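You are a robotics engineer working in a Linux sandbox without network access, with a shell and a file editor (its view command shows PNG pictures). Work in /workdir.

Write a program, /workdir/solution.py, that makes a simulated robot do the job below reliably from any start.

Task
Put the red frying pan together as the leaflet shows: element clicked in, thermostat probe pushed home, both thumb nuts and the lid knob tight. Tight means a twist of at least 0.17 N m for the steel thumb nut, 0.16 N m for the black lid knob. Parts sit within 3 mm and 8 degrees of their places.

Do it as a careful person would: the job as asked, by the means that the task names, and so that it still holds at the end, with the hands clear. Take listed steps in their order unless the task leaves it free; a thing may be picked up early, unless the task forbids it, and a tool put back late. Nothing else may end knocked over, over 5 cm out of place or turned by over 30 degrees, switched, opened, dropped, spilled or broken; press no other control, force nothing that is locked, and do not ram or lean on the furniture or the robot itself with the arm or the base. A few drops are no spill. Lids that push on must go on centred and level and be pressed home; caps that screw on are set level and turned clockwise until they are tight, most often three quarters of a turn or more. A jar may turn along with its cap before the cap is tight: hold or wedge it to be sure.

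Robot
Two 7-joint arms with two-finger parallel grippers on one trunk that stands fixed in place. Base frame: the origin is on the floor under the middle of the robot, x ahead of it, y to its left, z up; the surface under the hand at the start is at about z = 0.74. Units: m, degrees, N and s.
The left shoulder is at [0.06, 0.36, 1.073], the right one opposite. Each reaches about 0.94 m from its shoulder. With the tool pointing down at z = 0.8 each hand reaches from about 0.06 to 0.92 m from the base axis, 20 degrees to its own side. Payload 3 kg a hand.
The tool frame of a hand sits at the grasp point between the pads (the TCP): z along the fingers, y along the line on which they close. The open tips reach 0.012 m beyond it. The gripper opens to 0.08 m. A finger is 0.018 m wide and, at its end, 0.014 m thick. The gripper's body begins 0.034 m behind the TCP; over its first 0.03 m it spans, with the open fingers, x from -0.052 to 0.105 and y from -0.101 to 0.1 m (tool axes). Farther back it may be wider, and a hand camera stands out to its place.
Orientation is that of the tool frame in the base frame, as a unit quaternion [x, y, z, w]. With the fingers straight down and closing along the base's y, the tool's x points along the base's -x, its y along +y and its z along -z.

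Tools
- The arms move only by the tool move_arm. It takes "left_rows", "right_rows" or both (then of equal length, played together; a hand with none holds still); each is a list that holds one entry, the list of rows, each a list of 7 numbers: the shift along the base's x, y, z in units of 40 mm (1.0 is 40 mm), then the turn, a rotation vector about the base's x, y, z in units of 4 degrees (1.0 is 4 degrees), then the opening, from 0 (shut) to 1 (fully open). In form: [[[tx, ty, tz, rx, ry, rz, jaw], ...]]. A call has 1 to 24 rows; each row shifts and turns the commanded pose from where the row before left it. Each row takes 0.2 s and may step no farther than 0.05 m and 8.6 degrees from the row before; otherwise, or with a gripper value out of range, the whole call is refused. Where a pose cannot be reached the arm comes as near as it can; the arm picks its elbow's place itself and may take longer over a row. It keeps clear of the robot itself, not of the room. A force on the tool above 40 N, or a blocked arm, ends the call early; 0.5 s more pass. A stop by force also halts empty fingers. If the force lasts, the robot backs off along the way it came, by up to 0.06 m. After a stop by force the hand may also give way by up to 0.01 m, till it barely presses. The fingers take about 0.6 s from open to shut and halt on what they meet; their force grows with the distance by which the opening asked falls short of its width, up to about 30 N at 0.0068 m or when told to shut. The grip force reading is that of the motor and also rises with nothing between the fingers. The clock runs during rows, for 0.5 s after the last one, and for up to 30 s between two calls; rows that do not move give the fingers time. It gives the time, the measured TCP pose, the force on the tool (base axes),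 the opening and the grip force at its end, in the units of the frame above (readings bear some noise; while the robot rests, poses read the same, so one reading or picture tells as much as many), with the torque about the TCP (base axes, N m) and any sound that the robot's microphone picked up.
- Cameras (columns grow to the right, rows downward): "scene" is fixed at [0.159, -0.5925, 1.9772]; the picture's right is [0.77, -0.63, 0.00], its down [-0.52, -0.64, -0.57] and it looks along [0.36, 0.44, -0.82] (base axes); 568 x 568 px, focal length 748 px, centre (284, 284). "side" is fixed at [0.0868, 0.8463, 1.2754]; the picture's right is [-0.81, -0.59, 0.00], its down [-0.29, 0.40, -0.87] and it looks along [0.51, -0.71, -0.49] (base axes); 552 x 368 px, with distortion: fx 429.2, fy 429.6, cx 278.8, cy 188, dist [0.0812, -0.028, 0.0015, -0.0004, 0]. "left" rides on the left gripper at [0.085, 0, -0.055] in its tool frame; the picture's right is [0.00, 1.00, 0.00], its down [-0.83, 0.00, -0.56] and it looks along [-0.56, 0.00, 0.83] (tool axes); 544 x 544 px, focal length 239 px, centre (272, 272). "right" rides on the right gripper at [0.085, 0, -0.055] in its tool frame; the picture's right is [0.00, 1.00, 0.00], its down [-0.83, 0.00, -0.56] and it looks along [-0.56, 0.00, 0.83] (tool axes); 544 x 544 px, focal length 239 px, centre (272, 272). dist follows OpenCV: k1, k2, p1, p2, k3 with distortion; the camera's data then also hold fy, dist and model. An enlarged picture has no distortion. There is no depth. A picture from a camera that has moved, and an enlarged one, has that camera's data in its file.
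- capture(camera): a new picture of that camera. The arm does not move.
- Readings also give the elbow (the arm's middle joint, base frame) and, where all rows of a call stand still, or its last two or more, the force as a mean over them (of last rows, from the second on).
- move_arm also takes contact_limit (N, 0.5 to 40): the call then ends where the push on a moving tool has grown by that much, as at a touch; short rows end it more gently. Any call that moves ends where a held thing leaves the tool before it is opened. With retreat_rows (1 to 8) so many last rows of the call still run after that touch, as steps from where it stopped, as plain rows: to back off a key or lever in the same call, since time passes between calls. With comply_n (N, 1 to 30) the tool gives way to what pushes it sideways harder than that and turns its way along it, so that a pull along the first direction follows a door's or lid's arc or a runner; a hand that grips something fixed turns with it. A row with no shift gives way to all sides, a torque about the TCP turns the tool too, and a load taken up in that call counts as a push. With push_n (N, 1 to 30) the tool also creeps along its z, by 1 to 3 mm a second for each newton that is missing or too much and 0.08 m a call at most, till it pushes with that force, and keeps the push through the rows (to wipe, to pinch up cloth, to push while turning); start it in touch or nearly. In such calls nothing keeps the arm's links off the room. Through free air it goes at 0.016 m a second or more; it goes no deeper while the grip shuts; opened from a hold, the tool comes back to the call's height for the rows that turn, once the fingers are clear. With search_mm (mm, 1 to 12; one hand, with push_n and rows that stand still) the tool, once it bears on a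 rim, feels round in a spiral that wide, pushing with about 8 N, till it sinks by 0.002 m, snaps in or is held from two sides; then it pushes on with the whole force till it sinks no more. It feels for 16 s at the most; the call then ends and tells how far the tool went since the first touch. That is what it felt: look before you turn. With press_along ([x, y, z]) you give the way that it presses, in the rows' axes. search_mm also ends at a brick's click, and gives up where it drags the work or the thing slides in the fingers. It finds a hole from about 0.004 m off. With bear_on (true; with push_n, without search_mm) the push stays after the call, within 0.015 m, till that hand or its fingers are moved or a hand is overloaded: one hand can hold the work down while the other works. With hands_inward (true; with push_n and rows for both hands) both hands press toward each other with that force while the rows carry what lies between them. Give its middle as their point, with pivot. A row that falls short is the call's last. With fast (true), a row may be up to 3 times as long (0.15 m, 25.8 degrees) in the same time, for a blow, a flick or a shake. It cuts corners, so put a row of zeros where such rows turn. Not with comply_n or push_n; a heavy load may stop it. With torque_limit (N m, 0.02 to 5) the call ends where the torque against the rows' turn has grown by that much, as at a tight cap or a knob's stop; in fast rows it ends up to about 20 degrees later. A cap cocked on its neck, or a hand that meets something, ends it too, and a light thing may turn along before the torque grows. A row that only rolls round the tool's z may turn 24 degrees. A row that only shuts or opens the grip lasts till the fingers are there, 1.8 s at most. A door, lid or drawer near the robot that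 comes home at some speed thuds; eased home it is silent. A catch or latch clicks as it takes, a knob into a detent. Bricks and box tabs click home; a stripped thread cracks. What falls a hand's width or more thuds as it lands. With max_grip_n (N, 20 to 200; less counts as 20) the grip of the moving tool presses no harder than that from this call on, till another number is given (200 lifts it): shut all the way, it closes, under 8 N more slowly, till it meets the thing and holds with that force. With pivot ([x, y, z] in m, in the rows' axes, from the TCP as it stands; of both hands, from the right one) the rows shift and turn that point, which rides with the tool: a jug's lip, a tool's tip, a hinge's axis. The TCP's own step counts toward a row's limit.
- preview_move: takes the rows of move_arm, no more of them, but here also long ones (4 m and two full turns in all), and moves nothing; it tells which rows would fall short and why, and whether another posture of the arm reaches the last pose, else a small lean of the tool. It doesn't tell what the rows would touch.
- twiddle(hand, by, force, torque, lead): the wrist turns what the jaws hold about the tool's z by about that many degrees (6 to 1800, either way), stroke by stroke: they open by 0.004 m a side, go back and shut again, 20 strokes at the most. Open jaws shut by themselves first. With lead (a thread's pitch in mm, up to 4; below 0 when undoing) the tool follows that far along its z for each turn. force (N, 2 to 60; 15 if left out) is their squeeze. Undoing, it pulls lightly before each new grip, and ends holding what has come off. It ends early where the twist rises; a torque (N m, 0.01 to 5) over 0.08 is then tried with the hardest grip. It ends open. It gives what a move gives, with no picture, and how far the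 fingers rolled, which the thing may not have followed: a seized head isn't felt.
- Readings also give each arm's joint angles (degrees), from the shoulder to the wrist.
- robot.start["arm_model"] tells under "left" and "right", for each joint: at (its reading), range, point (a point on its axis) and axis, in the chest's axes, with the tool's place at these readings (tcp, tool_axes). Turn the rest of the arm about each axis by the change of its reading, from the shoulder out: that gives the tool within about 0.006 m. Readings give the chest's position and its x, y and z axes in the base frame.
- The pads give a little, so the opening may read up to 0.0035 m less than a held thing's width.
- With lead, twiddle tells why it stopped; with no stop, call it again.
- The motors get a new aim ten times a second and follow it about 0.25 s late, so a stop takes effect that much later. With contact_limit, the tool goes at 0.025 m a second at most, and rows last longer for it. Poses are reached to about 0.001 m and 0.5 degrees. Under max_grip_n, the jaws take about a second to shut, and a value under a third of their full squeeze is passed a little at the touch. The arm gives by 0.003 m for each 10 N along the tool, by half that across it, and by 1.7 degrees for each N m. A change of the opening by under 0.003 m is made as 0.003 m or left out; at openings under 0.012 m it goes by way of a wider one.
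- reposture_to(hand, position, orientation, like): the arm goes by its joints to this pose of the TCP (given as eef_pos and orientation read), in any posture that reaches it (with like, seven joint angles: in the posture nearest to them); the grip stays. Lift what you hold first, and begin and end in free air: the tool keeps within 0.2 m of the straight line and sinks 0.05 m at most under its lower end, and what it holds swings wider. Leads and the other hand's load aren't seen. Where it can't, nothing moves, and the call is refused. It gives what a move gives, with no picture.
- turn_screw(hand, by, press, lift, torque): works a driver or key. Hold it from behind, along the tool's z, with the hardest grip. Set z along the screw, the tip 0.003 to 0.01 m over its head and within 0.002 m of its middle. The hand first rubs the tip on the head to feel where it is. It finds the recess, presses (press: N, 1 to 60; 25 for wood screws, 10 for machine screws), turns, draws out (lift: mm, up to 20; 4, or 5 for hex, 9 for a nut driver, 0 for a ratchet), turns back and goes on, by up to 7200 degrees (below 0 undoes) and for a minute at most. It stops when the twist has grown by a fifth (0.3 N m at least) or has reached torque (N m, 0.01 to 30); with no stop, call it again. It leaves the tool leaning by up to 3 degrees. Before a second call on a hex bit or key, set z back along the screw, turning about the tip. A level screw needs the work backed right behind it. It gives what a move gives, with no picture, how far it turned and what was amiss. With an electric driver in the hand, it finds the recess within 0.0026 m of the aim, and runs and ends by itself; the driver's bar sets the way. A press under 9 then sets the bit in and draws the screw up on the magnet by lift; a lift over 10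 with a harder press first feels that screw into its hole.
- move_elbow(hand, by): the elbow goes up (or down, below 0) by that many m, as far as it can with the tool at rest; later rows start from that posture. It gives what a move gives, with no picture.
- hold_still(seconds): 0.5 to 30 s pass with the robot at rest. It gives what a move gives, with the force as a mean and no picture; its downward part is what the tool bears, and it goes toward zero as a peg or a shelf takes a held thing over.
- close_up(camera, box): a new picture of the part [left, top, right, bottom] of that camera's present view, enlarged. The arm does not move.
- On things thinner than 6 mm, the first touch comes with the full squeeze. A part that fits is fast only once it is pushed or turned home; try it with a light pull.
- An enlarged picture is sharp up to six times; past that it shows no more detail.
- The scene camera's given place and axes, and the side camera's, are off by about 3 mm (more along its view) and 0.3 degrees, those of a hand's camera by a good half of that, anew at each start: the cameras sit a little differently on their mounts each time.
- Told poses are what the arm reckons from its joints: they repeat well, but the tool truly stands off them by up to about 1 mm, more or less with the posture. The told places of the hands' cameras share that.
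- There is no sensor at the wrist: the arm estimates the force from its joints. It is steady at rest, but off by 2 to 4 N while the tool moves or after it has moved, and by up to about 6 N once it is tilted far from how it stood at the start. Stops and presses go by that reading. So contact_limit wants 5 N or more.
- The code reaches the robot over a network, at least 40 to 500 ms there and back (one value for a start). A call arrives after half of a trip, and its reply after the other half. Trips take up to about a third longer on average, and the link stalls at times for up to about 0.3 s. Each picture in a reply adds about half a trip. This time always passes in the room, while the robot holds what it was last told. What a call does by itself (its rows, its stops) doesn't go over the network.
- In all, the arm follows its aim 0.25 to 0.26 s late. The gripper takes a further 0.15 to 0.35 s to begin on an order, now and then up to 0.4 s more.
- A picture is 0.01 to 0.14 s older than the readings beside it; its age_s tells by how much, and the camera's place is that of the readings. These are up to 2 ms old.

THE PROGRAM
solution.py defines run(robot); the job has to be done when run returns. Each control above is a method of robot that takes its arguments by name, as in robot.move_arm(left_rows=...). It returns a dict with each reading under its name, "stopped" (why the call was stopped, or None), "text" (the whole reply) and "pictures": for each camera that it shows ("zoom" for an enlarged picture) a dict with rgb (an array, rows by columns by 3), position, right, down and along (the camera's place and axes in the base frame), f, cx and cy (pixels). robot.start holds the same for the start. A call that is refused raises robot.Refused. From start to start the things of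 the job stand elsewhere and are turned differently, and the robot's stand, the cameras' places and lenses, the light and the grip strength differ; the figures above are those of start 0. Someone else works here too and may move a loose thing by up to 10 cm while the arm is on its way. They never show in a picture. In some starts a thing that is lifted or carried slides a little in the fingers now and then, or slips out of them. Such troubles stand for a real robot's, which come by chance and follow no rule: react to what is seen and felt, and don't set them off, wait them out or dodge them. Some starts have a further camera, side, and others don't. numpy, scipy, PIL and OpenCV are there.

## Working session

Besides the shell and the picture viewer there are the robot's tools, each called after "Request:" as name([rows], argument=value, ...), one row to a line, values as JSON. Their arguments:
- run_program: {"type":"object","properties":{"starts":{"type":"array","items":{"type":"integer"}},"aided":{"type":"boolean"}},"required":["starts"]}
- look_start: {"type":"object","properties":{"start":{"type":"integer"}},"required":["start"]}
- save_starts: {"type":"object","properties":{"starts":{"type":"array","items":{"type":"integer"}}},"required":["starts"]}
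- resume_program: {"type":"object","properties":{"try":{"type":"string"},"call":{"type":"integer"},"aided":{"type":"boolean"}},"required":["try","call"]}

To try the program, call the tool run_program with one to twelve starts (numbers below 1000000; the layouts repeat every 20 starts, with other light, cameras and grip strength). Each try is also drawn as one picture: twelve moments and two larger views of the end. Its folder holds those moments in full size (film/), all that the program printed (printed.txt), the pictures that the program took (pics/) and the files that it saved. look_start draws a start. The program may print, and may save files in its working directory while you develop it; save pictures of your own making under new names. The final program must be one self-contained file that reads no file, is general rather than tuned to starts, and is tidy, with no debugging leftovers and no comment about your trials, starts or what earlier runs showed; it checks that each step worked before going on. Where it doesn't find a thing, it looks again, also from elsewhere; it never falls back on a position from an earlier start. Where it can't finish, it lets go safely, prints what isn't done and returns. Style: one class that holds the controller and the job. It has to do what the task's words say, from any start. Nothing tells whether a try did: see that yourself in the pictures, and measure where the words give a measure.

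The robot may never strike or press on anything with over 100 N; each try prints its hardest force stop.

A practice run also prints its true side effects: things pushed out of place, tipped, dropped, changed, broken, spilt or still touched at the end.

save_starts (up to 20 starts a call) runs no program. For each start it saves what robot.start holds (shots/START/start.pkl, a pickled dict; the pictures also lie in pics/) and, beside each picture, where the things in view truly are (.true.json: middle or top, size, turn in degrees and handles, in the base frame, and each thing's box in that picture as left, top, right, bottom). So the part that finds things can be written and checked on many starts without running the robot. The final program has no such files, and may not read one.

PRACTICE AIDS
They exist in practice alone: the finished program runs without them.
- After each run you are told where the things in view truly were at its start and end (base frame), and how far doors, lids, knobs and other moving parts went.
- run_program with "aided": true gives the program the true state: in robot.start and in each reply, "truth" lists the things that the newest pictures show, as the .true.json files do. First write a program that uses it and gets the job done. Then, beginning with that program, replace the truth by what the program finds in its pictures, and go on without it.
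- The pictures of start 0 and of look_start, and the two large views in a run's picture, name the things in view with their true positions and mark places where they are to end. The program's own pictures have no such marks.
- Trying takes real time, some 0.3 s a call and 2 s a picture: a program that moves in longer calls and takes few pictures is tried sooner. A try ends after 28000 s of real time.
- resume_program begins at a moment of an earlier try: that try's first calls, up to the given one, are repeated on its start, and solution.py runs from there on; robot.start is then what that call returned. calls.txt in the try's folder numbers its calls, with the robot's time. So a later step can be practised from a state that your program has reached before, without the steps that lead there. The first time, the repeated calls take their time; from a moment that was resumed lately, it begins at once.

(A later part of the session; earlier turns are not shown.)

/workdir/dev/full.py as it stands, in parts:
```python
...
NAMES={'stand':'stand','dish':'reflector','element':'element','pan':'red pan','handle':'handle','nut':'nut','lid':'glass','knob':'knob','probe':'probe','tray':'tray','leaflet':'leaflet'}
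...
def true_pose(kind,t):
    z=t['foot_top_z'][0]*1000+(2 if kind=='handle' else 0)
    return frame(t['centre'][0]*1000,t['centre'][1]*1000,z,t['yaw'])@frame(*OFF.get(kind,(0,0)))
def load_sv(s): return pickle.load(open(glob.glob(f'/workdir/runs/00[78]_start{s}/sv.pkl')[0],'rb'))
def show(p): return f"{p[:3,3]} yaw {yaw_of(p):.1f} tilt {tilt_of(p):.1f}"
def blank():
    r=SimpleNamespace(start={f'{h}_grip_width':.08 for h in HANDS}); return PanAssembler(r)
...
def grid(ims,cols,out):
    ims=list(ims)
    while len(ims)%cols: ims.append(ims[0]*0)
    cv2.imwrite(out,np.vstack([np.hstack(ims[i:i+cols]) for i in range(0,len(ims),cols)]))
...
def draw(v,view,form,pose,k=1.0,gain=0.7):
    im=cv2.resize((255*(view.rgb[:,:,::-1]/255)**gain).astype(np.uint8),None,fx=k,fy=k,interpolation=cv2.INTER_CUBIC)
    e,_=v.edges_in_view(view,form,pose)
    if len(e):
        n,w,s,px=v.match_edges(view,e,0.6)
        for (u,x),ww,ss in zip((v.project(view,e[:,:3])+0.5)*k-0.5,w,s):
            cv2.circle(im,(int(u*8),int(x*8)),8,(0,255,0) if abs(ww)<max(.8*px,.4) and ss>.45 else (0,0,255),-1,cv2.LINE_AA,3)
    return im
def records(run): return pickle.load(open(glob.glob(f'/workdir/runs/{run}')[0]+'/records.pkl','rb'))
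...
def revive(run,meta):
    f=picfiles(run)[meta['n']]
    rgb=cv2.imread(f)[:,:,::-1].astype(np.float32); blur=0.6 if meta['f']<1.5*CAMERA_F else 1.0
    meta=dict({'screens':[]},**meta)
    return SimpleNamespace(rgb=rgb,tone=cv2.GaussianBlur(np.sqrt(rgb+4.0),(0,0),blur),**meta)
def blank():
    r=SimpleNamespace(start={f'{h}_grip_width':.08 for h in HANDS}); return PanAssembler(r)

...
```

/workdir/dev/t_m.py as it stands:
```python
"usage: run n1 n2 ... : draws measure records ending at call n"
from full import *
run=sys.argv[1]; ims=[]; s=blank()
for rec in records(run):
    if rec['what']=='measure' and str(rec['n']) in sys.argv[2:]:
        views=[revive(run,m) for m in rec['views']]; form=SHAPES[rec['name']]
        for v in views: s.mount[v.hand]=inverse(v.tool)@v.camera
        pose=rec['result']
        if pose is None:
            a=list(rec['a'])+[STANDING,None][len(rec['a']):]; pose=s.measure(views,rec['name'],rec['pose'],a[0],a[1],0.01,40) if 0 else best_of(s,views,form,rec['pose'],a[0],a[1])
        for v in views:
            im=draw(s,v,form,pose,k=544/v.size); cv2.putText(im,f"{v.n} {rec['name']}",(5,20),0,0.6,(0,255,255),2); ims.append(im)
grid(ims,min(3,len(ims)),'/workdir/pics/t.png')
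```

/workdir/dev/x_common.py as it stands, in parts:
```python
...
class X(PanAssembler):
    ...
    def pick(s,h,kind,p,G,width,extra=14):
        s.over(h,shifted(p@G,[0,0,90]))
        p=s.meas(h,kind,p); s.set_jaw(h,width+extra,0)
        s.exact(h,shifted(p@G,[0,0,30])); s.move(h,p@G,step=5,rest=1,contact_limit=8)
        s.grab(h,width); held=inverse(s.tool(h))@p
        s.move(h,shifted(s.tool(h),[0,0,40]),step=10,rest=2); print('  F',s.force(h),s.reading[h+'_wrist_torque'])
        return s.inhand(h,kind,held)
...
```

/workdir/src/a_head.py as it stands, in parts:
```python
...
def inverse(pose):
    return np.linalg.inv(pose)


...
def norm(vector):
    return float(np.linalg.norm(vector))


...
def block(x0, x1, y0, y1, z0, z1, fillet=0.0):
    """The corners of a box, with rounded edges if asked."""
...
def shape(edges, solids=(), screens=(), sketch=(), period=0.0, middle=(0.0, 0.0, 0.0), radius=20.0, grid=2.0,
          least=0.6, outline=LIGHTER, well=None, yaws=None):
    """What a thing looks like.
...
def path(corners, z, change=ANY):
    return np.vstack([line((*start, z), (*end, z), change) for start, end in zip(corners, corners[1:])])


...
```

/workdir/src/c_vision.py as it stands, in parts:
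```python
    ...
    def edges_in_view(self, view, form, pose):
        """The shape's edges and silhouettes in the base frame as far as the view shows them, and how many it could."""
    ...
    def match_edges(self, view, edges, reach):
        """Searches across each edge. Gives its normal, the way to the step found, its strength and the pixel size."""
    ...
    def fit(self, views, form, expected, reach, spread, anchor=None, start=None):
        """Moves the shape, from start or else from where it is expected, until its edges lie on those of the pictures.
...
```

```bash
cd /workdir && for r in 014 015 020 021 022 023 024 025 026; do echo "=== $r"; cut -c1-200 runs/${r}_start9/printed.txt | sed -E "s/\{'[^}]*\}//; s/ +/ /g" | head -70; done | head -330
```

```text
=== 014
 M lug [562.2 77.3 796.2] yaw -90.7 tilt 0.9 0.75
 M lug [562.6 77.6 800.5] yaw -90.8 tilt 1.2 0.82
stud [561.2 -35.5 854.2]
 M handle [ 478.9 -190.9 744.7] yaw -89.7 tilt 0.7 1.0
 > move_arm [ 479.2 -190.3 767. ] yaw 90.3 tilt 0.5 F [-1.1 -1.1 -0.2] T [0.17, -0.11, 0.15] w 53.8 g 0.0 {}
 grabbed 39.7 35.2 [-1. -1. -0.1]
 F [-0.9 -0.6 -1.9] [0.05, -0.04, 0.07]
 inhand handle [ 478.7 -190.6 784.8] yaw -90.0 tilt 0.2 0.93 0 grasp [-0.5 -0.1 22.8] yaw -179.6 tilt 0.4
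 inhand handle [561.3 -33.3 869.2] yaw -90.5 tilt 3.5 0.9 0 grasp [-0.6 -0. 23.2] yaw -179.8 tilt 3.8
 > move_arm [561.5 -33.8 842.2] yaw 89.6 tilt 3.8 F [0.3 0.2 0.4] T [0.02, 0.06, 0.15] w 39.7 g 35.2 STOP:w 10 (right hand): the force on the tool changed by as much as was asked
[-0.5 0.2 -5.2] yaw 0.1 tilt 0.3
 > move_arm [561.5 -33.8 842.1] yaw 89.6 tilt 3.8 F [-1.3 -0.5 8.7] T [-0.08, -0.01, 0.16] w 39.7 g 35.0 {}
[-0.5 0.4 -5.3] yaw 0.1 tilt 0.1
 inhand handle [561. -34.2 819.2] yaw -90.5 tilt 0.5 0.82 39 grasp [-0.6 0.1 23.2] yaw -179.9 tilt 4.3
 M handle [561.3 -34.3 819. ] yaw -90.6 tilt 0.4 0.89
 T side handle [0.562, -0.054, 0.829] -91.0 0 [0.816, 0.842]
 T side handle [0.563, 0.208, 0.829] 89.0 2 [0.814, 0.843]
 M nut [ 737.5 -203. 746.4] yaw -0.0 tilt 0.3 0.81
 > move_arm [ 737.5 -202.9 760.6] yaw 0.1 tilt 0.2 F [-1.1 0. 0.2] T [0.02, -0.06, 0.11] w 38.6 g 0.1 {}
 grabbed 23.3 34.8 [-1.2 0. 0.2]
 F [ 0.3 -0.5 -1.8] [0.11, 0.0, 0.06]
 inhand nut [ 741.2 -203. 780.9] yaw 0.1 tilt 0.1 1.0 0 grasp [-4.1 0. 20.1] yaw 0.1 tilt 0.2
 inhand nut [561.5 -35.6 879.7] yaw 0.1 tilt 0.1 0.98 0 grasp [-4.1 0. 20. ] yaw 0.1 tilt 0.3
 > move_arm [557. -35.4 868.6] yaw 0.0 tilt 0.3 F [ 1.1 0.3 -1.2] T [-0.03, 0.15, 0.1] w 23.3 g 35.5 STOP:w 8 (right hand): the force on the tool changed by as much as was aske
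[-0.2 0.2 -5.6] yaw -0.1 tilt 0.4
 inhand nut [562.4 -34.1 849.4] yaw 0.7 tilt 8.8 0.85 12 grasp [-3.1 0.6 20.3] yaw 0.0 tilt 8.6
 T steel thumb nut [0.561, -0.036, 0.855] 166.0 0 [0.848, 0.862]
 T steel thumb nut [0.575, -0.086, 0.747] 45.0 0 [0.74, 0.754]
 > twiddle [560. -37.7 867.9] yaw -0.1 tilt 0.2 F [-0.6 0.6 0.2] T [0.01, -0.04, 0.11] w 37.6 g 0.0 {'fingers rolled': 360.0, 'strokes': 4}
 T steel thumb nut [0.56, -0.037, 0.854] 166.0 0 [0.847, 0.861]
 T steel thumb nut [0.575, -0.086, 0.747] 45.0 0 [0.74, 0.754]
 > twiddle [560.4 -37.9 867.4] yaw -0.7 tilt 0.4 F [ 1. -0.4 0. ] T [0.11, 0.15, 0.1] w 37.6 g 0.0 {'fingers rolled': 360.0, 'strokes': 4}
 T steel thumb nut [0.56, -0.038, 0.853] 165.0 0 [0.846, 0.86]
 T steel thumb nut [0.575, -0.086, 0.747] 45.0 0 [0.74, 0.754]
er_force: 0.1
left_joint angles: [-10.4, -53.6, -18.1, 153.8, -14.7, 78.7, -18.6]
left_elbow: [-0.149, 0.3472, 1.3241]
right_eef_pos: [0.5604, -0.0379, 0.8674]
right_orientation: [0.006, 1.0, 0.003, -0.002]
right_ft_force: [1.0, -0.4, 0.0]
right_mean force: [0.93, -0.28, 0.05]
right_wrist_torque: [0.11, 0.15, 0.1]
right_grip_width: 0.0376
right_finger_force: 0.0
right_joint angles: [37.6, 24.6, -5.0, 117.6, 4.1, 38.1, 30.6]
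right_elbow: [0.228, -0.24, 1.326]
chest position: [0.0001, -0.0001, 1.073]
chest axes: [[1.0, 0.0, 0.0], [0.0, 1.0, 0.0], [0.0, 0.0, 1.0]]
fingers rolled: 360.0
strokes: 4
=== 015
 > twiddle [560.4 -36.9 864.8] yaw -100.9 tilt 0.5 F [ 0.2 -0.1 -0.2] T [0.06, 0.19, 0.0] w 37.6 g 0.2 {'fingers rolled': 1000.0, 'strokes'
 T red pan [0.562, 0.075, 0.826] -91.0 0 [0.798, 0.854]
 T steel thumb nut [0.56, -0.037, 0.85] -115.0 0 [0.843, 0.857]
 T steel thumb nut [0.575, -0.086, 0.747] 45.0 0 [0.74, 0.754]
chest axes: [[1.0, 0.0, 0.0], [0.0, 1.0, 0.0], [0.0, 0.0, 1.0]]
fingers rolled: 1000.0
strokes: 7
 > twiddle [560.6 -37.6 864.7] yaw -70.6 tilt 0.5 F [-0.7 -0.1 -0.9] T [0.0, 0.02, 0.06] w 37.6 g 0.1 {'fingers rolled': 90.0, 'strokes': 2}
 T red pan [0.562, 0.075, 0.826] -91.0 0 [0.798, 0.854]
 T side handle [0.561, -0.056, 0.829] -91.0 2 [0.814, 0.843]
 T side handle [0.564, 0.206, 0.829] 89.0 3 [0.814, 0.843]
 T steel thumb nut [0.56, -0.037, 0.85] 155.0 0 [0.843, 0.857]
 T steel thumb nut [0.575, -0.086, 0.747] 45.0 0 [0.74, 0.754]
chest axes: [[1.0, 0.0, 0.0], [0.0, 1.0, 0.0], [0.0, 0.0, 1.0]]
fingers rolled: 90.0
strokes: 2
=== 020
 > move_arm {} [411.4 335.7 900. ] yaw -60.1 tilt 0.3 F [-1.5 -0.1 0.1] T [0.03, -0.12, -0.01] w 0.0 g 27.7 {}
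[22.4, -15.1, -20.9, 164.4, -10.5, 30.0, -48.9] [0.064, 0.3901, 1.3982]
 > move_arm {} [521.2 148.4 875.2] yaw -60.1 tilt 44.6 F [-0.6 0.1 -0.7] T [-0.04, 0.13, 0.08] w 0.0 g 28.1 {}
[57.6, 12.8, -34.8, 141.5, 110.7, 32.8, -136.9] [0.1731, 0.27, 1.3661]
[520.2 148.2 874.8] yaw -60.0 tilt 45.0
 > move_arm [520.2 148.4 862.1] yaw -60.2 tilt 45.1 F [-1.4 1.6 0.5] T [-0.01, 0.04, 0.14] w 0.0 g 28.4 STOP:w 6 (left hand): the force on the tool changed by as much as was as
 > move_arm [521. 147.4 862.2] yaw -60.3 tilt 45.4 F [-1.9 1.8 0.1] T [-0.1, -0.08, 0.16] w 0.0 g 0.1 STOP:w 4 (left hand): the force on 
 T red pan [0.563, 0.075, 0.826] -91.0 0 [0.798, 0.854]
 T round glass lid [0.563, 0.075, 0.863] -104.0 0 [0.837, 0.889]
 T black lid knob [0.563, 0.075, 0.892] 98.0 0 [0.877, 0.907]
 > twiddle [563.6 76. 906.7] yaw -179.5 tilt 0.5 F [-0.4 -0.4 0.1] T [0.13, 0.09, 0.04] w 80.0 g 0.0 {'stops so far': '1, the hardest at 77 N', 'finger
 T red pan [0.564, 0.075, 0.826] -89.0 0 [0.798, 0.854]
 T round glass lid [0.564, 0.075, 0.863] 15.0 0 [0.837, 0.889]
 T black lid knob [0.564, 0.075, 0.893] -24.0 0 [0.878, 0.908]
[-2.3, 0.3, 0.0] [0.5206, 0.1479, 0.8624]
 > twiddle [563.7 74.5 906.5] yaw -146.5 tilt 1.4 F [ 0.2 -0.4 -0.5] T [0.22, 0.08, 0.06] w 79.6 g 0.1 STOP:the wrist rose to the torque ask
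 T red pan [0.564, 0.075, 0.826] -90.0 0 [0.798, 0.854]
 T round glass lid [0.564, 0.075, 0.863] 170.0 0 [0.837, 0.889]
 T black lid knob [0.564, 0.075, 0.892] 12.0 0 [0.877, 0.907]
[-0.2, 1.2, -2.2] [0.5206, 0.1479, 0.8623]
=== 021
 > move_arm {} [390.5 321.4 899.5] yaw -54.9 tilt 0.1 F [-1.2 3. 0.5] T [-0.33, -0.16, -0.03] w 16.2 g 0.0 {}
 > move_arm {} [514.9 141.9 876.3] yaw -54.9 tilt 44.9 F [-0.9 1.1 -2.8] T [-0.3, 0.0, 0.1] w 16.2 g 0.0 {}
 > move_arm [515.2 142.8 862.3] yaw -54.9 tilt 45.0 F [ 0.1 1.2 -1.1] T [-0.09, 0.05, 0.07] w 16.2 g 0.0 STOP:w 6 (left hand): the force on the tool changed by as much as was as
 > move_arm {} [515.2 142.7 862.2] yaw -54.8 tilt 45.0 F [-0.1 1.1 2. ] T [-0.07, 0.03, 0.07] w 16.2 g 0.0 {}
 > move_arm {} [514.9 142.6 862.2] yaw -54.7 tilt 45.1 F [0.6 2.3 4.9] T [-0.07, -0.02, 0.09] w 16.2 g 0.7 {}
 > move_arm {} [515.2 142.7 862.2] yaw -54.8 tilt 45.2 F [ 1.3 -0.1 3.6] T [-0.07, 0.05, 0.08] w 16.2 g 0.1 {}
 > move_arm {} [515.3 142.8 862.2] yaw -54.9 tilt 45.3 F [-1.9 2.1 11. ] T [-0.1, -0.01, 0.05] w 16.2 g 0.3 {}
 T red pan [0.562, 0.075, 0.826] -91.0 0 [0.798, 0.854]
 T round glass lid [0.562, 0.075, 0.863] -104.0 0 [0.837, 0.889]
 T black lid knob [0.562, 0.075, 0.892] 98.0 0 [0.877, 0.907]
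 > move_arm {} [562.4 74.9 903. ] yaw 150.0 tilt 0.2 F [-1.2 -0.4 0.8] T [0.09, -0.06, 0.04] w 42.4 g 0.1 STOP:w 2 (left hand): the force on the tool passed its limit at 40 N (the readings {'stops 
 grabbed 42.4 0.1 [-1.2 -0.4 0.8]
 > move_arm [562.3 74.9 902.9] yaw 141.0 tilt 0.3 F [-0.8 -0.1 0.3] T [0.15, 0.03, 0.16] w 38.2 g 36.0 STOP:w 5 (right hand): the torque grew by the amount asked; the commande
left [-1.1 1.2 -2.4]
 T round glass lid [0.563, 0.074, 0.863] -107.0 0 [0.837, 0.89]
 T black lid knob [0.563, 0.074, 0.892] 93.0 0 [0.877, 0.908]
 grabbed 38.0 35.7 [-0.7 -0.9 -0.4]
 > move_arm [562.3 75. 903.2] yaw 102.1 tilt 0.1 F [-0.4 -0.2 -1.1] T [0.12, -0.05, 0.18] w 38.0 g 35.7 {'stops so far': '1, the hardest at 40 N'}
left [-0.5 1.5 -2.2]
 T round glass lid [0.562, 0.074, 0.863] -151.0 0 [0.837, 0.889]
 T black lid knob [0.562, 0.074, 0.892] 45.0 0 [0.877, 0.907]
 grabbed 38.0 35.6 [-0.3 -0.7 1.9]
 > move_arm [562.2 75.5 903.7] yaw 129.4 tilt 0.4 F [-0.3 -1.9 -0.1] T [0.27, 0.0, 0.08] w 38.0 g 35.6 STOP:w 8 (right hand): the torque grew by the amount asked; the commanded
left [-0.6 1.4 -1.4]
 T round glass lid [0.563, 0.075, 0.863] -173.0 0 [0.837, 0.89]
 T black lid knob [0.563, 0.075, 0.892] 26.0 0 [0.877, 0.908]
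 grabbed 38.2 34.8 [-0.6 -0.7 0. ]
 > move_arm [562.5 75.2 902.9] yaw 102.2 tilt 0.2 F [-0.2 -0.7 -0.3] T [0.14, 0.0, 0.17] w 38.0 g 34.6 {'stops so far': '1, the hardest at 40 N'}
left [-0.9 1.5 -1.7]
 T round glass lid [0.562, 0.075, 0.863] 143.0 0 [0.837, 0.889]
 T black lid knob [0.562, 0.075, 0.892] -20.0 0 [0.877, 0.907]
 grabbed 38.0 36.1 [-1.1 -0.3 0. ]
 > move_arm [562.9 75.4 903. ] yaw 102.0 tilt 0.2 F [ 0.5 -0.7 0.9] T [0.2, 0.1, 0.17] w 38.0 g 36.5 {'stops so far': '1, the hardest at 40 N'}
left [-0.8 1.2 -1.4]
 T round glass lid [0.562, 0.075, 0.863] 92.0 0 [0.837, 0.889]
 T black lid knob [0.562, 0.075, 0.892] -68.0 0 [0.877, 0.907]
 grabbed 38.2 35.4 [-0.2 -0.6 -0.2]
 > move_arm [561.9 75.3 902.4] yaw 101.9 tilt 0.2 F [-0.7 -0.4 -0.2] T [0.13, 0.06, 0.09] w 38.2 g 35.5 {'stops so far': '1, the hardest at 40 N'}
left [-1.6 1. -1.7]
 T round glass lid [0.562, 0.075, 0.863] 42.0 0 [0.837, 0.89]
 T black lid knob [0.562, 0.075, 0.893] -116.0 0 [0.878, 0.908]
 grabbed 38.2 35.5 [-0.8 -0.3 -0.2]
 > move_arm [562.1 75. 902.4] yaw 101.9 tilt 0.3 F [-1.2 0.3 -0.2] T [0.05, 0.04, 0.1] w 38.2 g 35.8 {'stops so far': '1, the hardest at 40 N'}
left [-0.9 0.9 -1.5]
 T round glass lid [0.562, 0.075, 0.863] -7.0 0 [0.837, 0.889]
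 T black lid knob [0.562, 0.075, 0.892] -163.0 0 [0.877, 0.907]
 grabbed 38.0 35.4 [-0.6 0.6 -1. ]
 > move_arm [562.2 75.1 903.4] yaw 102.2 tilt 0.3 F [ 0.6 -1.2 -0.7] T [0.14, 0.11, 0.09] w 38.0 g 35.9 {'stops so far': '1, the hardest at 40 N'}
left [-1. 0.8 -1.5]
 T round glass lid [0.562, 0.075, 0.863] -50.0 0 [0.837, 0.889]
 T black lid knob [0.562, 0.075, 0.892] 149.0 0 [0.877, 0.907]
 grabbed 38.2 35.6 [-1.3 -0.6 0.1]
 > move_arm [562. 75.4 903. ] yaw 101.8 tilt 0.3 F [-1.2 -0.3 -1. ] T [0.02, 0.07, 0.08] w 38.2 g 35.9 {'stops so far': '1, the hardest at 40 N'}
left [-1. 0.4 -2.1]
 T round glass lid [0.562, 0.075, 0.863] -96.0 0 [0.837, 0.889]
 T black lid knob [0.562, 0.075, 0.892] 102.0 0 [0.877, 0.907]
 grabbed 38.0 35.7 [-1.3 -1. -0.5]
 > move_arm [562. 75.2 902.7] yaw 102.1 tilt 0.1 F [-1.7 -0.4 -0.8] T [0.05, 0.04, 0.09] w 38.0 g 35.7 {'stops so far': '1, the hardest at 40 N'}
left [-1.2 0.3 -1.8]
 T round glass lid [0.562, 0.075, 0.863] -141.0 0 [0.837, 0.889]
 T black lid knob [0.562, 0.075, 0.892] 55.0 0 [0.877, 0.907]
 grabbed 38.0 34.8 [-0.4 -0.3 -0.3]
 > move_arm [562.1 74.8 903.2] yaw 102.1 tilt 0.1 F [-0.5 0.4 -0.5] T [-0.07, 0.05, 0.02] w 38.2 g 34.7 {'stops so far': '1, the hardest at 40 N'}
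left [-1.3 -0.1 -0.7]
 T round glass lid [0.562, 0.075, 0.864] 169.0 0 [0.837, 0.89]
 T black lid knob [0.562, 0.075, 0.893] 7.0 0 [0.878, 0.908]
=== 022
VARIANT 80 16
 > move_arm [489.5 138.2 875.6] yaw -40.4 tilt 40.5 F [ 0.2 -1. -1.9] T [0.07, 0.05, 0.2] w 16.2 g 0.0 {'left hand out of reach, approached as far as the arm can': 'row 2 (row 
0 [489.2 138.1 874.8] [1.3 0. 1. ] [1.3 0. 1. ] [1.3 0. 1. ] [1.3 0. 1.1]
1 [489.2 138.2 873.9] [1.6 1.7 0.6] [1.6 1.7 0.6] [1.6 1.7 0.6] [1.6 1.8 0.7]
2 [489.3 138.2 872.8] [1.4 1. 1.6] [1.4 1. 1.5] [1.4 1. 1.5] [1.4 1. 1.5]
3 [489.6 138.1 871.8] [1.3 0.5 1.2] [1.3 0.4 1.2] [1.2 0.4 1.2] [1.2 0.5 1.2]
4 [489.6 138.1 871.9] [1.6 0.9 0.8] [1.6 0.9 0.8] [1.6 0.9 0.8] [1.6 0.8 0.8]
5 [489.6 138.1 871.9] [1.5 0.8 0.8] [1.5 0.8 0.8] [1.6 0.9 0.8] [1.6 0.8 0.8]
 T red pan [0.562, 0.075, 0.826] -91.0 0 [0.798, 0.854]
 T round glass lid [0.562, 0.075, 0.863] -104.0 0 [0.837, 0.889]
VARIANT 68 16
 > move_arm [506.5 124.8 879.5] yaw -40.3 tilt 42.2 F [-0.9 0.3 0.2] T [0.02, 0.07, 0.17] w 16.2 g 0.2 {'left hand out of reach, approached as far as the arm can': 'row 3 (row
0 [506.6 125. 878.6] [-0.3 0.8 1.1] [-0.3 0.8 1.1] [-0.4 0.8 1.2] [-0.3 0.8 1.2]
1 [506.5 125. 877.5] [-0.6 1.1 0.8] [-0.6 1.1 0.8] [-0.5 1.1 0.8] [-0.6 1.1 0.8]
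2 [506.6 125. 876.6] [-0.9 2. 1.3] [-0.8 2. 1.3] [-0.9 2. 1.3] [-0.9 2. 1.3]
3 [506.6 125. 876.6] [-0.8 2. 1.3] [-0.8 2.1 1.3] [-0.8 2. 1.4] [-0.9 2. 1.4]
4 [506.6 125. 875.6] [-1.5 1.3 0.9] [-1.5 1.3 0.9] [-1.5 1.3 0.8] [-1.5 1.3 0.8]
5 [506.6 125. 875.6] [-1.5 1.4 0.9] [-1.5 1.3 0.9] [-1.5 1.4 0.8] [-1.5 1.3 0.9]
 T red pan [0.562, 0.075, 0.826] -91.0 0 [0.798, 0.854]
 T round glass lid [0.562, 0.075, 0.863] -104.0 0 [0.837, 0.889]
VARIANT 80 0
 > move_arm [505.9 127.5 876.7] yaw -40.9 tilt 42.7 F [-0.1 0.8 -0.3] T [-0.03, 0.07, 0.23] w 0.0 g 27.8 {}
0 [505.9 127.7 876.6] [0.7 1.2 0. ] [0.7 1.2 0. ] [0.7 1.1 0. ] [0.7 1.1 0. ]
1 [505.9 127.8 875.8] [0.5 1.4 0.4] [0.6 1.4 0.4] [0.6 1.4 0.4] [0.6 1.4 0.3]
2 [505.9 127.6 874.7] [0.1 1.3 0.5] [0.1 1.3 0.4] [0.1 1.3 0.5] [0.1 1.3 0.5]
3 [506.2 127.8 873.7] [0.4 0.9 0. ] [0.4 0.9 0. ] [0.4 0.9 0. ] [0.4 0.9 0. ]
4 [506.2 127.7 873.7] [ 0.4 0.9 -0.1] [0.4 0.9 0. ] [ 0.4 0.9 -0.1] [0.4 0.9 0. ]
5 [505.8 127.8 872.6] [0.4 1.8 0.2] [0.4 1.8 0.3] [0.4 1.8 0.2] [0.4 1.8 0.3]
 T red pan [0.562, 0.075, 0.826] -91.0 0 [0.798, 0.854]
 T round glass lid [0.562, 0.075, 0.863] -104.0 0 [0.837, 0.889]
=== 023
VARIANT 80 16
[37.8, 12.4, -13.3, 138.8, 91.5, 24.7, -124.6]
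 > move_arm [528.4 147.9 862.5] yaw -65.0 tilt 36.1 F [-1.5 -0.2 -0.7] T [0.05, -0.14, 0.09] w 16.2 g 0.0 STOP:w 5 (left hand): the force on the tool changed by as much as was as
0 [528.4 147.8 862.4] [ 0.5 -2.4 1.9] [ 0.5 -2.4 1.9] [ 0.6 -2.4 1.9]
1 [528.5 147.9 862.4] [ 1.2 -3.1 2.7] [ 0.1 -2.1 5. ] [-3.1 -0.4 12.8]
2 [528.5 147.5 862.4] [ 0.3 -3.1 8. ] [ 0.4 -3. 7.9] [ 0.4 -3. 8. ]
3 [528.7 147.4 862.4] [-0.1 -2.1 10.4] [ 0.5 -2.4 8.2] [-0.2 -2. 10.9]
4 [528.9 147.7 862.4] [ 2.3 -2.8 10.1] [ 1.1 -2.3 10.9] [ 0.5 -2.2 11.6]
5 [529.3 148.4 862.3] [-3.2 1.1 22.1] [ 0. -1.3 14.7] [ 2.7 -2.3 13. ]
 T round glass lid [0.564, 0.077, 0.863] -103.0 0 [0.837, 0.889]
15 every row is in reach
25 every row is in reach
-15 every row is in reach
-25 every row is in reach
VARIANT 68 16
[37.8, 12.8, -12.7, 137.7, 89.0, 24.8, -121.5]
 > move_arm [533.6 136.8 865.5] yaw -64.9 tilt 36.0 F [-0.2 1.7 -0.5] T [-0.2, 0.0, 0.05] w 16.2 g 0.1 STOP:w 5 (left hand): the force on the tool changed by as much as was aske
0 [533.7 136.7 865.5] [1.4 1.4 3.1] [1.4 1.3 3.2] [1.5 1.3 3.2]
1 [533.7 136.8 865.5] [0.8 1.3 5.6] [0.7 1.4 5.7] [0.7 1.4 5.7]
2 [533.7 136.8 865.4] [0.3 1.4 7.9] [0.3 1.4 8. ] [0.3 1.4 8.1]
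3 [533.8 136.8 865.4] [-0.3 1.4 10.4] [-0.2 1.4 10.5] [-0.2 1.4 10.5]
4 [533.8 136.8 865.4] [-1. 1.5 12.9] [-1. 1.5 13. ] [-1. 1.5 12.9]
5 [533.9 136.8 865.4] [-1.3 1.4 15.3] [-1.4 1.8 15.5] [-1.2 1.6 15.3]
 T round glass lid [0.564, 0.077, 0.863] -103.0 0 [0.837, 0.889]
15 every row is in reach
25 every row is in reach
-15 every row is in reach
-25 every row is in reach
VARIANT 80 0
[37.1, 12.2, -12.5, 139.0, 90.9, 24.2, -124.0]
 > move_arm [528.6 147.2 862.3] yaw -65.0 tilt 36.5 F [-0.9 1.3 0.4] T [-0.1, 0.03, 0.11] w 0.0 g 27.5 STOP:w 6 (left hand): the force on the tool changed by as much as was ask
0 [528.6 147.2 862.2] [-1.7 0.5 2.6] [-1.7 0.5 2.6] [-1.7 0.5 2.6]
1 [528.6 147.2 862.2] [-2.3 0.6 5.1] [-2.3 0.7 5.1] [-2.3 0.6 5.1]
2 [529.2 148. 862.2] [-1. -0.6 7.5] [-1. -0.5 7.5] [-1. -0.5 7.5]
3 [529.2 148. 862.1] [-1.6 -0.2 10.2] [-1.5 -0.1 10.2] [-1.5 -0.2 10.2]
4 [529.2 148. 862.1] [-2. -0.1 12.6] [-2. 0. 12.7] [-2. -0.1 12.7]
5 [529.2 148. 862.1] [-2.8 -0.1 14.8] [-2.8 -0.2 14.8] [-2.8 -0.1 14.8]
 T round glass lid [0.562, 0.076, 0.863] -108.0 0 [0.837, 0.889]
15 every row is in reach
25 every row is in reach
-15 every row is in reach
-25 every row is in reach
=== 024
 > move_arm [534.7 134.8 865.9] yaw -65.1 tilt 36.0 F [-2.1 2.1 1.4] T [-0.05, 0.0, 0.16] w 16.2 g 0.1 STOP:w 6 (left hand): the force on the tool changed by as much as was ask
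 [(' pan', -91.0), (' lid', -104.0), (' nut', 160.0), (' nut', 45.0)] left [-3.3 1.6 12.3] None
 grabbed 38.0 35.3 [-1.8 -4.2 -0.3]
0.15 -1 stopped in row 2 (right hand): the torque grew by the amount 0.11
 [(' pan', -91.0), (' lid', -103.0), (' nut', 160.0), (' nut', 45.0)] left [-2. 2.8 1. ] None
 grabbed 38.0 35.2 [-1.2 -0.5 -0.3]
0.2 -42 None 0.05
 [(' pan', -91.0), (' lid', -142.0), (' nut', 160.0), (' nut', 45.0)] left [-1.3 2.4 -0.2] None
 grabbed 38.0 35.4 [-0.9 -0.8 -1.3]
0.25 -42 None 0.14
 [(' pan', -91.0), (' lid', 177.0), (' nut', 161.0), (' nut', 45.0)] left [-1.1 2.8 -0.2] None
 grabbed 38.0 35.4 [-0.6 -0.9 -0.5]
0.3 -42 None 0.08
 [(' pan', -91.0), (' lid', 133.0), (' nut', 160.0), (' nut', 45.0)] left [-1.6 1.6 0. ] None
 grabbed 38.0 35.0 [ 0.1 0.4 -0.2]
0.3 -42 None 0.11
 [(' pan', -91.0), (' lid', 93.0), (' nut', 161.0), (' nut', 45.0)] left [-1.7 1.7 -0.4] None
 grabbed 38.0 35.1 [-0.3 -0.3 -0.1]
0.4 -42 None -0.02
 [(' pan', -91.0), (' lid', 54.0), (' nut', 161.0), (' nut', 45.0)] left [-1.5 1.4 -0.7] None
 grabbed 38.0 34.7 [-0.8 -0.7 -0.6]
0.5 -42 None 0.14
 [(' pan', -91.0), (' lid', 14.0), (' nut', 161.0), (' nut', 45.0)] left [-0.9 1.6 -0.1] None
 grabbed 38.0 35.7 [-0.2 -0.1 -1.7]
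0.65 -42 None 0.13
 [(' pan', -91.0), (' lid', -25.0), (' nut', 161.0), (' nut', 45.0)] left [-0.8 1.8 -0.6] None
 grabbed 38.0 35.5 [-1.4 -0.6 0. ]
0.8 -42 None 0.1
 [(' pan', -91.0), (' lid', -65.0), (' nut', 160.0), (' nut', 45.0)] left [-0.3 1.9 -1.1] None
 grabbed 38.0 35.2 [-0.3 0.1 -0.7]
1.0 0 stopped in row 2 (right hand): the force on the tool passed 0.09
 [(' pan', -91.0), (' lid', -70.0), (' nut', 161.0), (' nut', 45.0)] left [-1.1 2.3 1. ] None
 grabbed 38.0 35.3 [-0.8 -0.6 -0.7]
1.3 -42 None 0.11
 [(' pan', -91.0), (' lid', -109.0), (' nut', 161.0), (' nut', 45.0)] left [-1.3 2.4 -0.5] None
 [(' pan', -91.0), (' lid', -109.0), (' nut', 161.0), (' nut', 45.0)] left [ 0.5 -0.3 0.2] None
 grabbed 24.1 35.1 [-1. 1.1 0.1]
0.15 0 stopped in row 2 (right hand): the torque grew by the amount 0.01
 [(' pan', -91.0), ('ndle', -91.0), ('ndle', 89.0), (' nut', 161.0), (' nut', 45.0)] left [ 1. 0.6 -0.6] None
 grabbed 24.1 35.1 [-0.8 0.6 1.2]
0.2 -21 stopped in row 9 (right hand): the torque grew by the amount -0.04
 [(' pan', -91.0), ('ndle', -91.0), ('ndle', 89.0), (' nut', 160.0), (' nut', 45.0)] left [ 1. 0.7 -0.7] None
 grabbed 23.9 34.8 [-0.4 -0.7 0.3]
0.25 -1 stopped in row 2 (right hand): the torque grew by the amount -0.06
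 [(' pan', -91.0), ('ndle', -91.0), ('ndle', 89.0), (' nut', 160.0), (' nut', 45.0)] left [ 0.9 0.7 -0.7] None
 grabbed 24.1 35.7 [-0.3 -0.4 -0.6]
0.3 -23 stopped in row 9 (right hand): the torque grew by the amount 0.11
 [(' pan', -91.0), ('ndle', -91.0), ('ndle', 89.0), (' nut', 160.0), (' nut', 45.0)] left [ 1. 0.6 -0.6] None
 grabbed 23.9 34.5 [-0.3 0.7 0.2]
0.4 -36 None 0.16
 [(' pan', -91.0), ('ndle', -91.0), ('ndle', 89.0), (' nut', 159.0), (' nut', 45.0)] left [ 1. 0.7 -0.6] None
 grabbed 23.9 35.4 [-0.9 0. -0.5]
0.5 -36 None 0.32
 [(' pan', -91.0), ('ndle', -91.0), ('ndle', 89.0), (' nut', 159.0), (' nut', 45.0)] left [ 1. 0.5 -0.4] None
 grabbed 23.9 35.6 [-0.2 -0.4 -0.3]
0.65 -36 None 0.33
 [(' pan', -91.0), ('ndle', -91.0), ('ndle', 89.0), (' nut', 159.0), (' nut', 45.0)] left [ 1. 0.9 -0.3] None
 grabbed 23.9 35.0 [-0.3 0.1 1.5]
0.8 -36 None 0.36
 [(' pan', -91.0), ('ndle', -92.0), ('ndle', 89.0), (' nut', 158.0), (' nut', 45.0)] left [ 0.9 0.8 -0.1] None
 grabbed 23.9 34.8 [ 0.7 -0.7 -0.3]
1.0 -36 None 0.35
 [(' pan', -91.0), ('ndle', -92.0), ('ndle', 89.0), (' nut', 158.0), (' nut', 45.0)] left [0.4 0.7 0. ] None
=== 025
 > move_arm [534.7 134.8 865.9] yaw -65.1 tilt 36.0 F [-2.1 2.1 1.4] T [-0.05, 0.0, 0.16] w 16.2 g 0.1 STOP:w 6 (left hand): the force on the tool changed by as much as was ask
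 > move_arm [534.4 134.4 865.8] yaw -65.2 tilt 36.0 F [-3.9 1.8 15.5] T [-0.09, 0.05, 0.24] w 16.2 g 0.3 {}
 [(' lid', -104.0), ('knob', 98.0)] left [-3.9 1.8 15.5] None
35 every row is in reach
45 every row is in reach
55 every row is in reach
-35 every row is in reach
-45 every row is in reach
-55 every row is in reach
-1 40 None 0.11 821.1
 [(' lid', -95.0), ('knob', 138.0)] left [-2.7 1.2 -0.8] None
2 -10 None 0.09 827.4
 [(' lid', -95.0), ('knob', 128.0)] left [-2.7 1.2 -0.9] None
0.25 -40 None 0.04 836.3
 [(' lid', -121.0), ('knob', 88.0)] left [-2.7 0.6 -0.7] None
0.3 -40 None -0.06 844.6
 [(' lid', -154.0), ('knob', 46.0)] left [ 5. -0.2 6.2] None
0.35 -40 None 0.08 853.1
 [(' lid', 171.0), ('knob', 7.0)] left [-1.6 1. 0. ] None
0.35 -40 None 0.15 861.8
 [(' lid', 134.0), ('knob', -32.0)] left [-1.8 1.6 0.1] None
0.45 -40 None 0.08 870.3
 [(' lid', 101.0), ('knob', -66.0)] left [-2.2 1.2 -1.5] None
0.6 -40 None 0.15 879.2
 [(' lid', 63.0), ('knob', -105.0)] left [-1.8 1.1 -0.9] None
0.8 -40 None 0.14 888.7
 [(' lid', 26.0), ('knob', -144.0)] left [-1.3 0.7 -1.7] None
1.1 -40 None 0.13 897.5
 [(' lid', -10.0), ('knob', 177.0)] left [-1.1 0.5 -1.3] None
 [(' lid', -10.0), (' nut', 161.0), (' nut', 45.0), ('knob', 177.0)] left [-1.3 1.9 -0.3] None
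=== 026
 > move_arm {} [528.2 149.1 878.3] yaw -65.1 tilt 33.3 F [ 0.6 2. -0.3] T [-0.13, 0.08, -0.07] w 16.2 g 0.0 STOP:w 12 (left hand): the arm was blocked (arm near the other arm); the commanded {'stop
 > move_arm [533.5 136.8 865.2] yaw -65.1 tilt 35.6 F [-1.8 2.3 -0.2] T [-0.11, -0.1, 0.07] w 16.2 g 0.0 STOP:w 8 (left hand): the force on the tool changed by as much as was as
 > move_arm [542.2 138.5 870.4] yaw -64.5 tilt 36.0 F [-0.6 2.2 0.1] T [-0.08, 0.01, -0.05] w 16.2 g 0.1 STOP:w 3 (left hand): the force o
 [(' lid', -121.0), ('knob', 81.0)] left [-0.6 2.2 0.1] None 809.7
```

```bash
cd /workdir/dev && python3 t_m.py 032_start42 309 && cp ../pics/t.png ../pics/a.png && python3 t_m.py 032_start44 324 && python3 -c "
import cv2,numpy as np
cv2.imwrite('../pics/t.png',np.vstack([cv2.imread('../pics/a.png'),cv2.imread('../pics/t.png')]))"
```

```text
best 0.42 [575.3 101.7 739. ] yaw 76.4 tilt 0.8
```

View /workdir/pics/t.png

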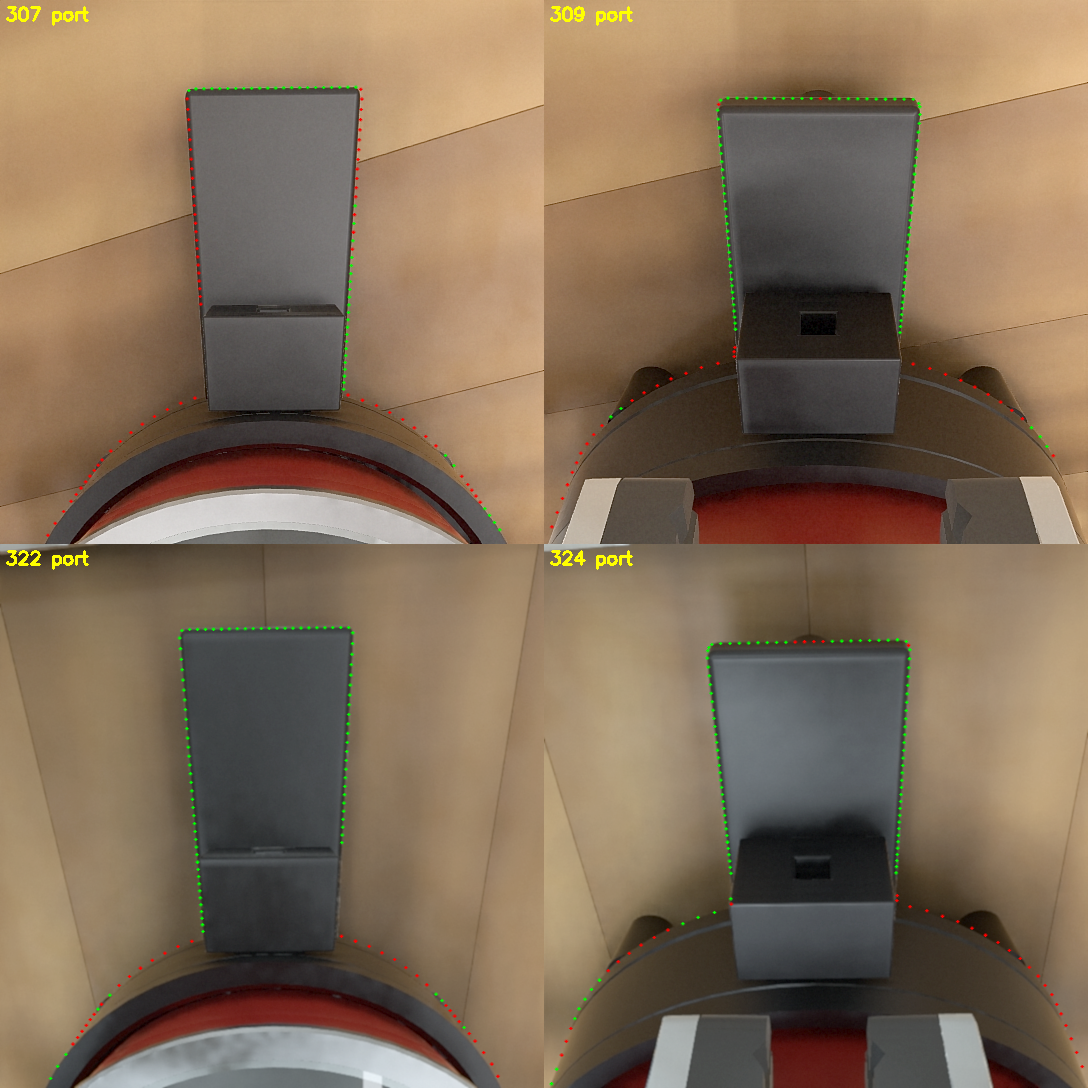

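```bash
cd /workdir/dev && python3 t_m.py 032_start44 283 319 348 && python3 -c "
import cv2;print(cv2.imread('../pics/t.png').shape)"
```

```text
(1088, 1632, 3)
```

View /workdir/pics/t.png

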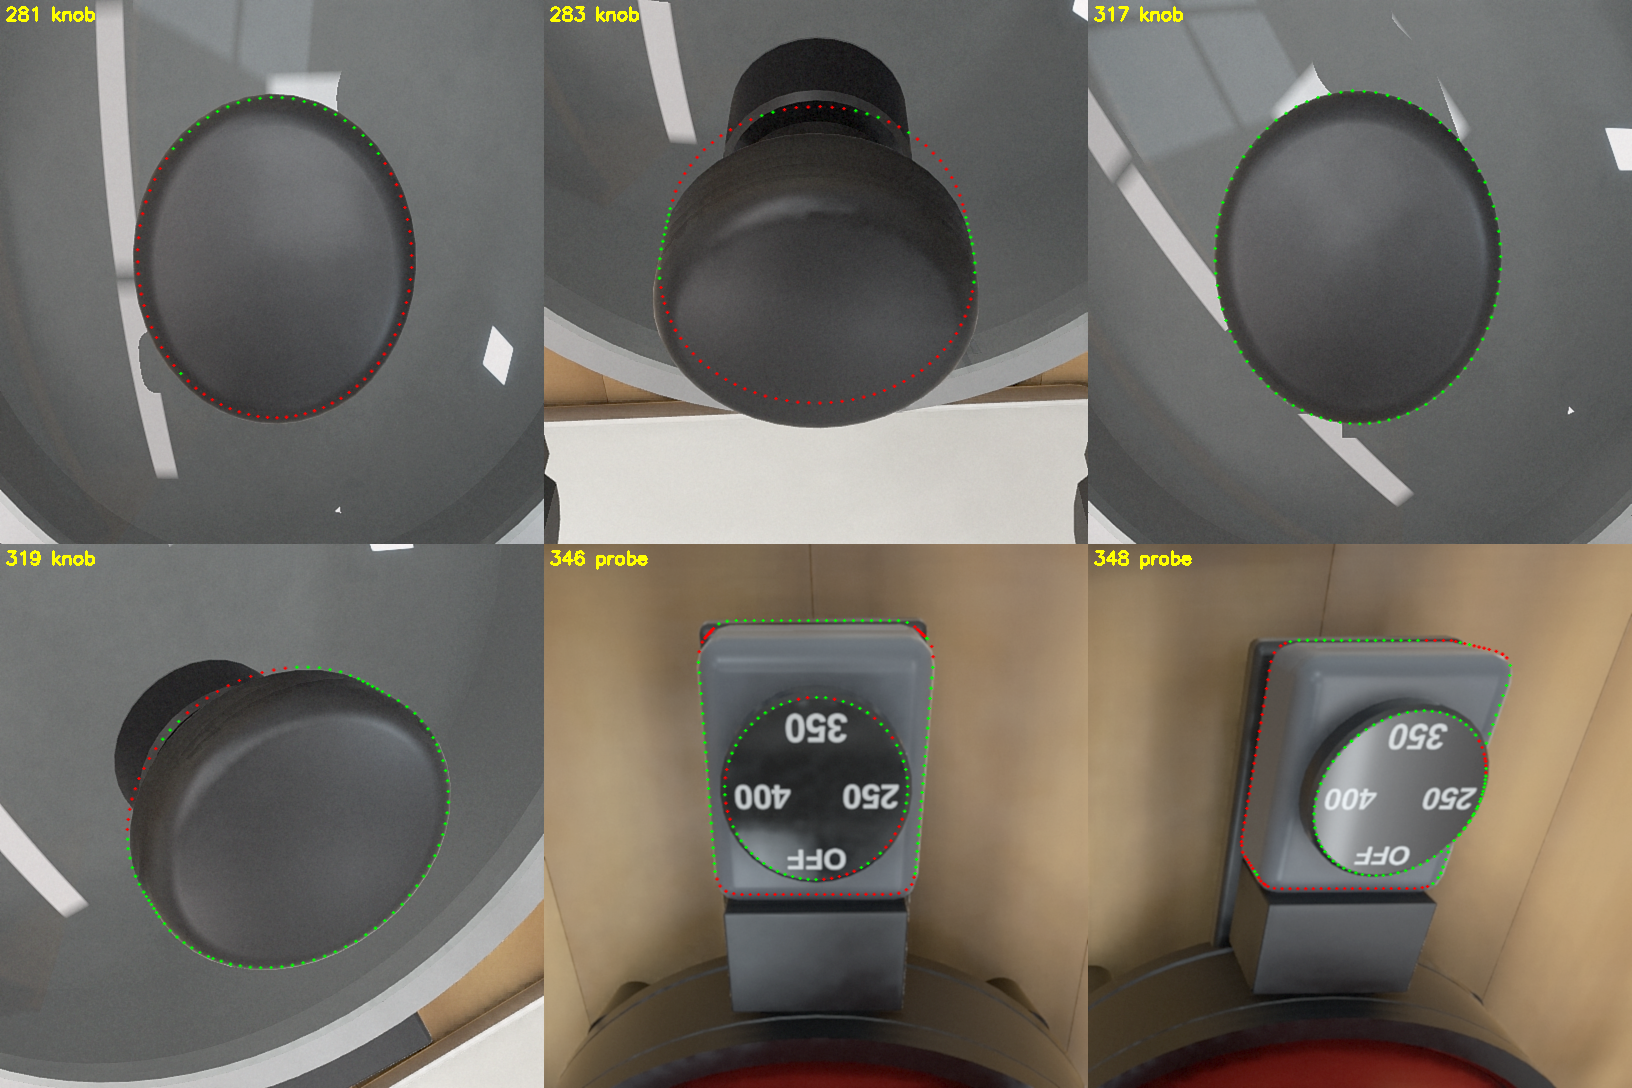

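```bash
cd /workdir/dev && cat > tune.py <<'EOF'
from full import *
def cases(runs,name,pick=lambda r:True):
    out=[]
    for run in [d.split('/')[-1] for g in runs for d in sorted(glob.glob('/workdir/runs/'+g))]:
        try: recs=records(run)
        except Exception: continue
        for rec in recs:
            if rec['what']=='measure' and rec['name']==name and pick(rec):
                rec['run']=run; rec['v']=[revive(run,m) for m in rec['views']]; out.append(rec)
    return out
def setup(s,rec):
    for v in rec['v']: s.mount[v.hand]=inverse(v.tool)@v.camera
def truth_of(rec,kind,near):
    T=[(true_pose(kind,t),t) for v in rec['v'] for t in v.truth if NAMES[kind] in t['name']]
    return min(T,key=lambda e:norm((e[0]-near)[:3,3])) if T else (None,None)
def softscore(s,views,form,pose):
    tot=[]
    for v in views:
        e,n=s.edges_in_view(v,form,pose)
        if len(e)<5: continue
        _,w,st,px=s.match_edges(v,e,0.8); tot.append((np.exp(-(w/max(.6*px,.3))**2)*np.clip(st/.6,0,1)).mean())
    return np.mean(tot) if tot else 0
def tune(build,params,steps,recs,starts,spreads,rounds=3):
    s=blank(); poses=list(starts)
    def ev(p,keep=False):
        form=build(**p); tot=[]
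        for i,rec in enumerate(recs):
            setup(s,rec); q,sup=s.fit(rec['v'],form,starts[i],1.5,spreads[i][0],spreads[i][1],poses[i])
            if keep: poses[i]=q; print('   ',rec['run'],rec['n'],show(q),round(sup,2),(q-starts[i])[:3,3])
            tot.append(softscore(s,rec['v'],form,q))
        return np.mean(tot)
    best=ev(params,True); print('start',round(best,3))
    for r in range(rounds):
        for k,d in steps.items():
            for sign in (1,-1):
                gain=False
                while True:
                    p=dict(params); p[k]=round(p[k]+sign*d/(1+r),2); v=ev(p)
                    if v>best+1e-3: best,params,gain=v,p,True
                    else: break
                if gain: break
        print(r,round(best,3),params,flush=True)
    ev(params,True); return params
EOF
cat > tu_port.py <<'EOF'
from tune import *
recs=cases(['03[0-2]*'],'port')
def build(w=24,L=169,z0=20,z1=26,f=1.5,pw=20,pf=118,pb=92,pz=55):
    return shape([path([(-pw,-pb-2),(-pw,-pf),(pw,-pf),(pw,-pb-2)],pz)],[block(-w,w,-L,-118,z0,z1,f)],[block(-pw,pw,-pf,-pb,26,pz)],period=360.0,middle=(0,-130,30),radius=55.)
starts=[]
for r in recs:
    p,t=truth_of(r,'stand',r['pose']); starts.append(p); print(show(p))
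tune(build,dict(w=24,L=169,z0=20,z1=26,f=1.5,pw=20,pf=118,pb=92,pz=55),dict(w=.3,L=.4,z0=1,z1=.5,f=.5,pw=.3,pf=.4,pz=.5),recs,starts,[((3,3,.3,.1,.1,3),None)]*len(recs))
EOF
time python3 tu_port.py
```

```text
[575.6 101.1 740. ] yaw 76.0 tilt 0.0
[453.7  45.5 740. ] yaw 178.0 tilt 0.0
    032_start42 309 [575.2 101.9 740.1] yaw 76.4 tilt 0.0 0.5 [-0.4  0.8  0.1]
    032_start44 324 [452.6  45.4 739.8] yaw 177.9 tilt 0.0 0.64 [-1.1 -0.1 -0.2]
start 0.545
0 0.566 {'w': 24, 'L': 169, 'z0': 19.0, 'z1': 26, 'f': 2.0, 'pw': 20, 'pf': 118, 'pb': 92, 'pz': 54.5}
1 0.581 {'w': 24, 'L': 169.2, 'z0': 19.0, 'z1': 26, 'f': 2.0, 'pw': 20.15, 'pf': 118, 'pb': 92, 'pz': 54.0}
2 0.581 {'w': 24, 'L': 169.2, 'z0': 19.0, 'z1': 26, 'f': 2.0, 'pw': 20.15, 'pf': 118, 'pb': 92, 'pz': 54.0}
    032_start42 309 [574.9 101.9 740.3] yaw 76.5 tilt 0.0 0.63 [-0.7  0.8  0.3]
    032_start44 324 [452.7  45.3 739.9] yaw 177.9 tilt 0.0 0.67 [-1.  -0.2 -0.1]
real	0m10.862s
user	0m10.912s
sys	0m0.066s
```

```bash
cd /workdir/dev && cat >> tune.py <<'EOF'
def picture(form,recs,starts,spreads,cols=2,size=700):
    s=blank(); ims=[]
    for rec,p,sp in zip(recs,starts,spreads):
        setup(s,rec); q,sup=s.fit(rec['v'],form,p,3,*sp); q,sup=s.fit(rec['v'],form,p,1.5,*sp,q)
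        for v in rec['v']:
            im=draw(s,v,form,q,k=size/v.size,gain=.55); cv2.putText(im,f"{rec['run']} {v.n} {sup:.2f}",(5,20),0,0.6,(0,255,255),2); ims.append(im[:size,:size])
    grid(ims,cols,'/workdir/pics/t.png')
EOF
sed -i 's/^tune(build.*/picture(build(z0=19,f=2,pz=54),recs,starts,[((3,3,.3,.1,.1,3),None)]*len(recs))/' tu_port.py; python3 tu_port.py
```

```text
[575.6 101.1 740. ] yaw 76.0 tilt 0.0
[453.7  45.5 740. ] yaw 178.0 tilt 0.0
```

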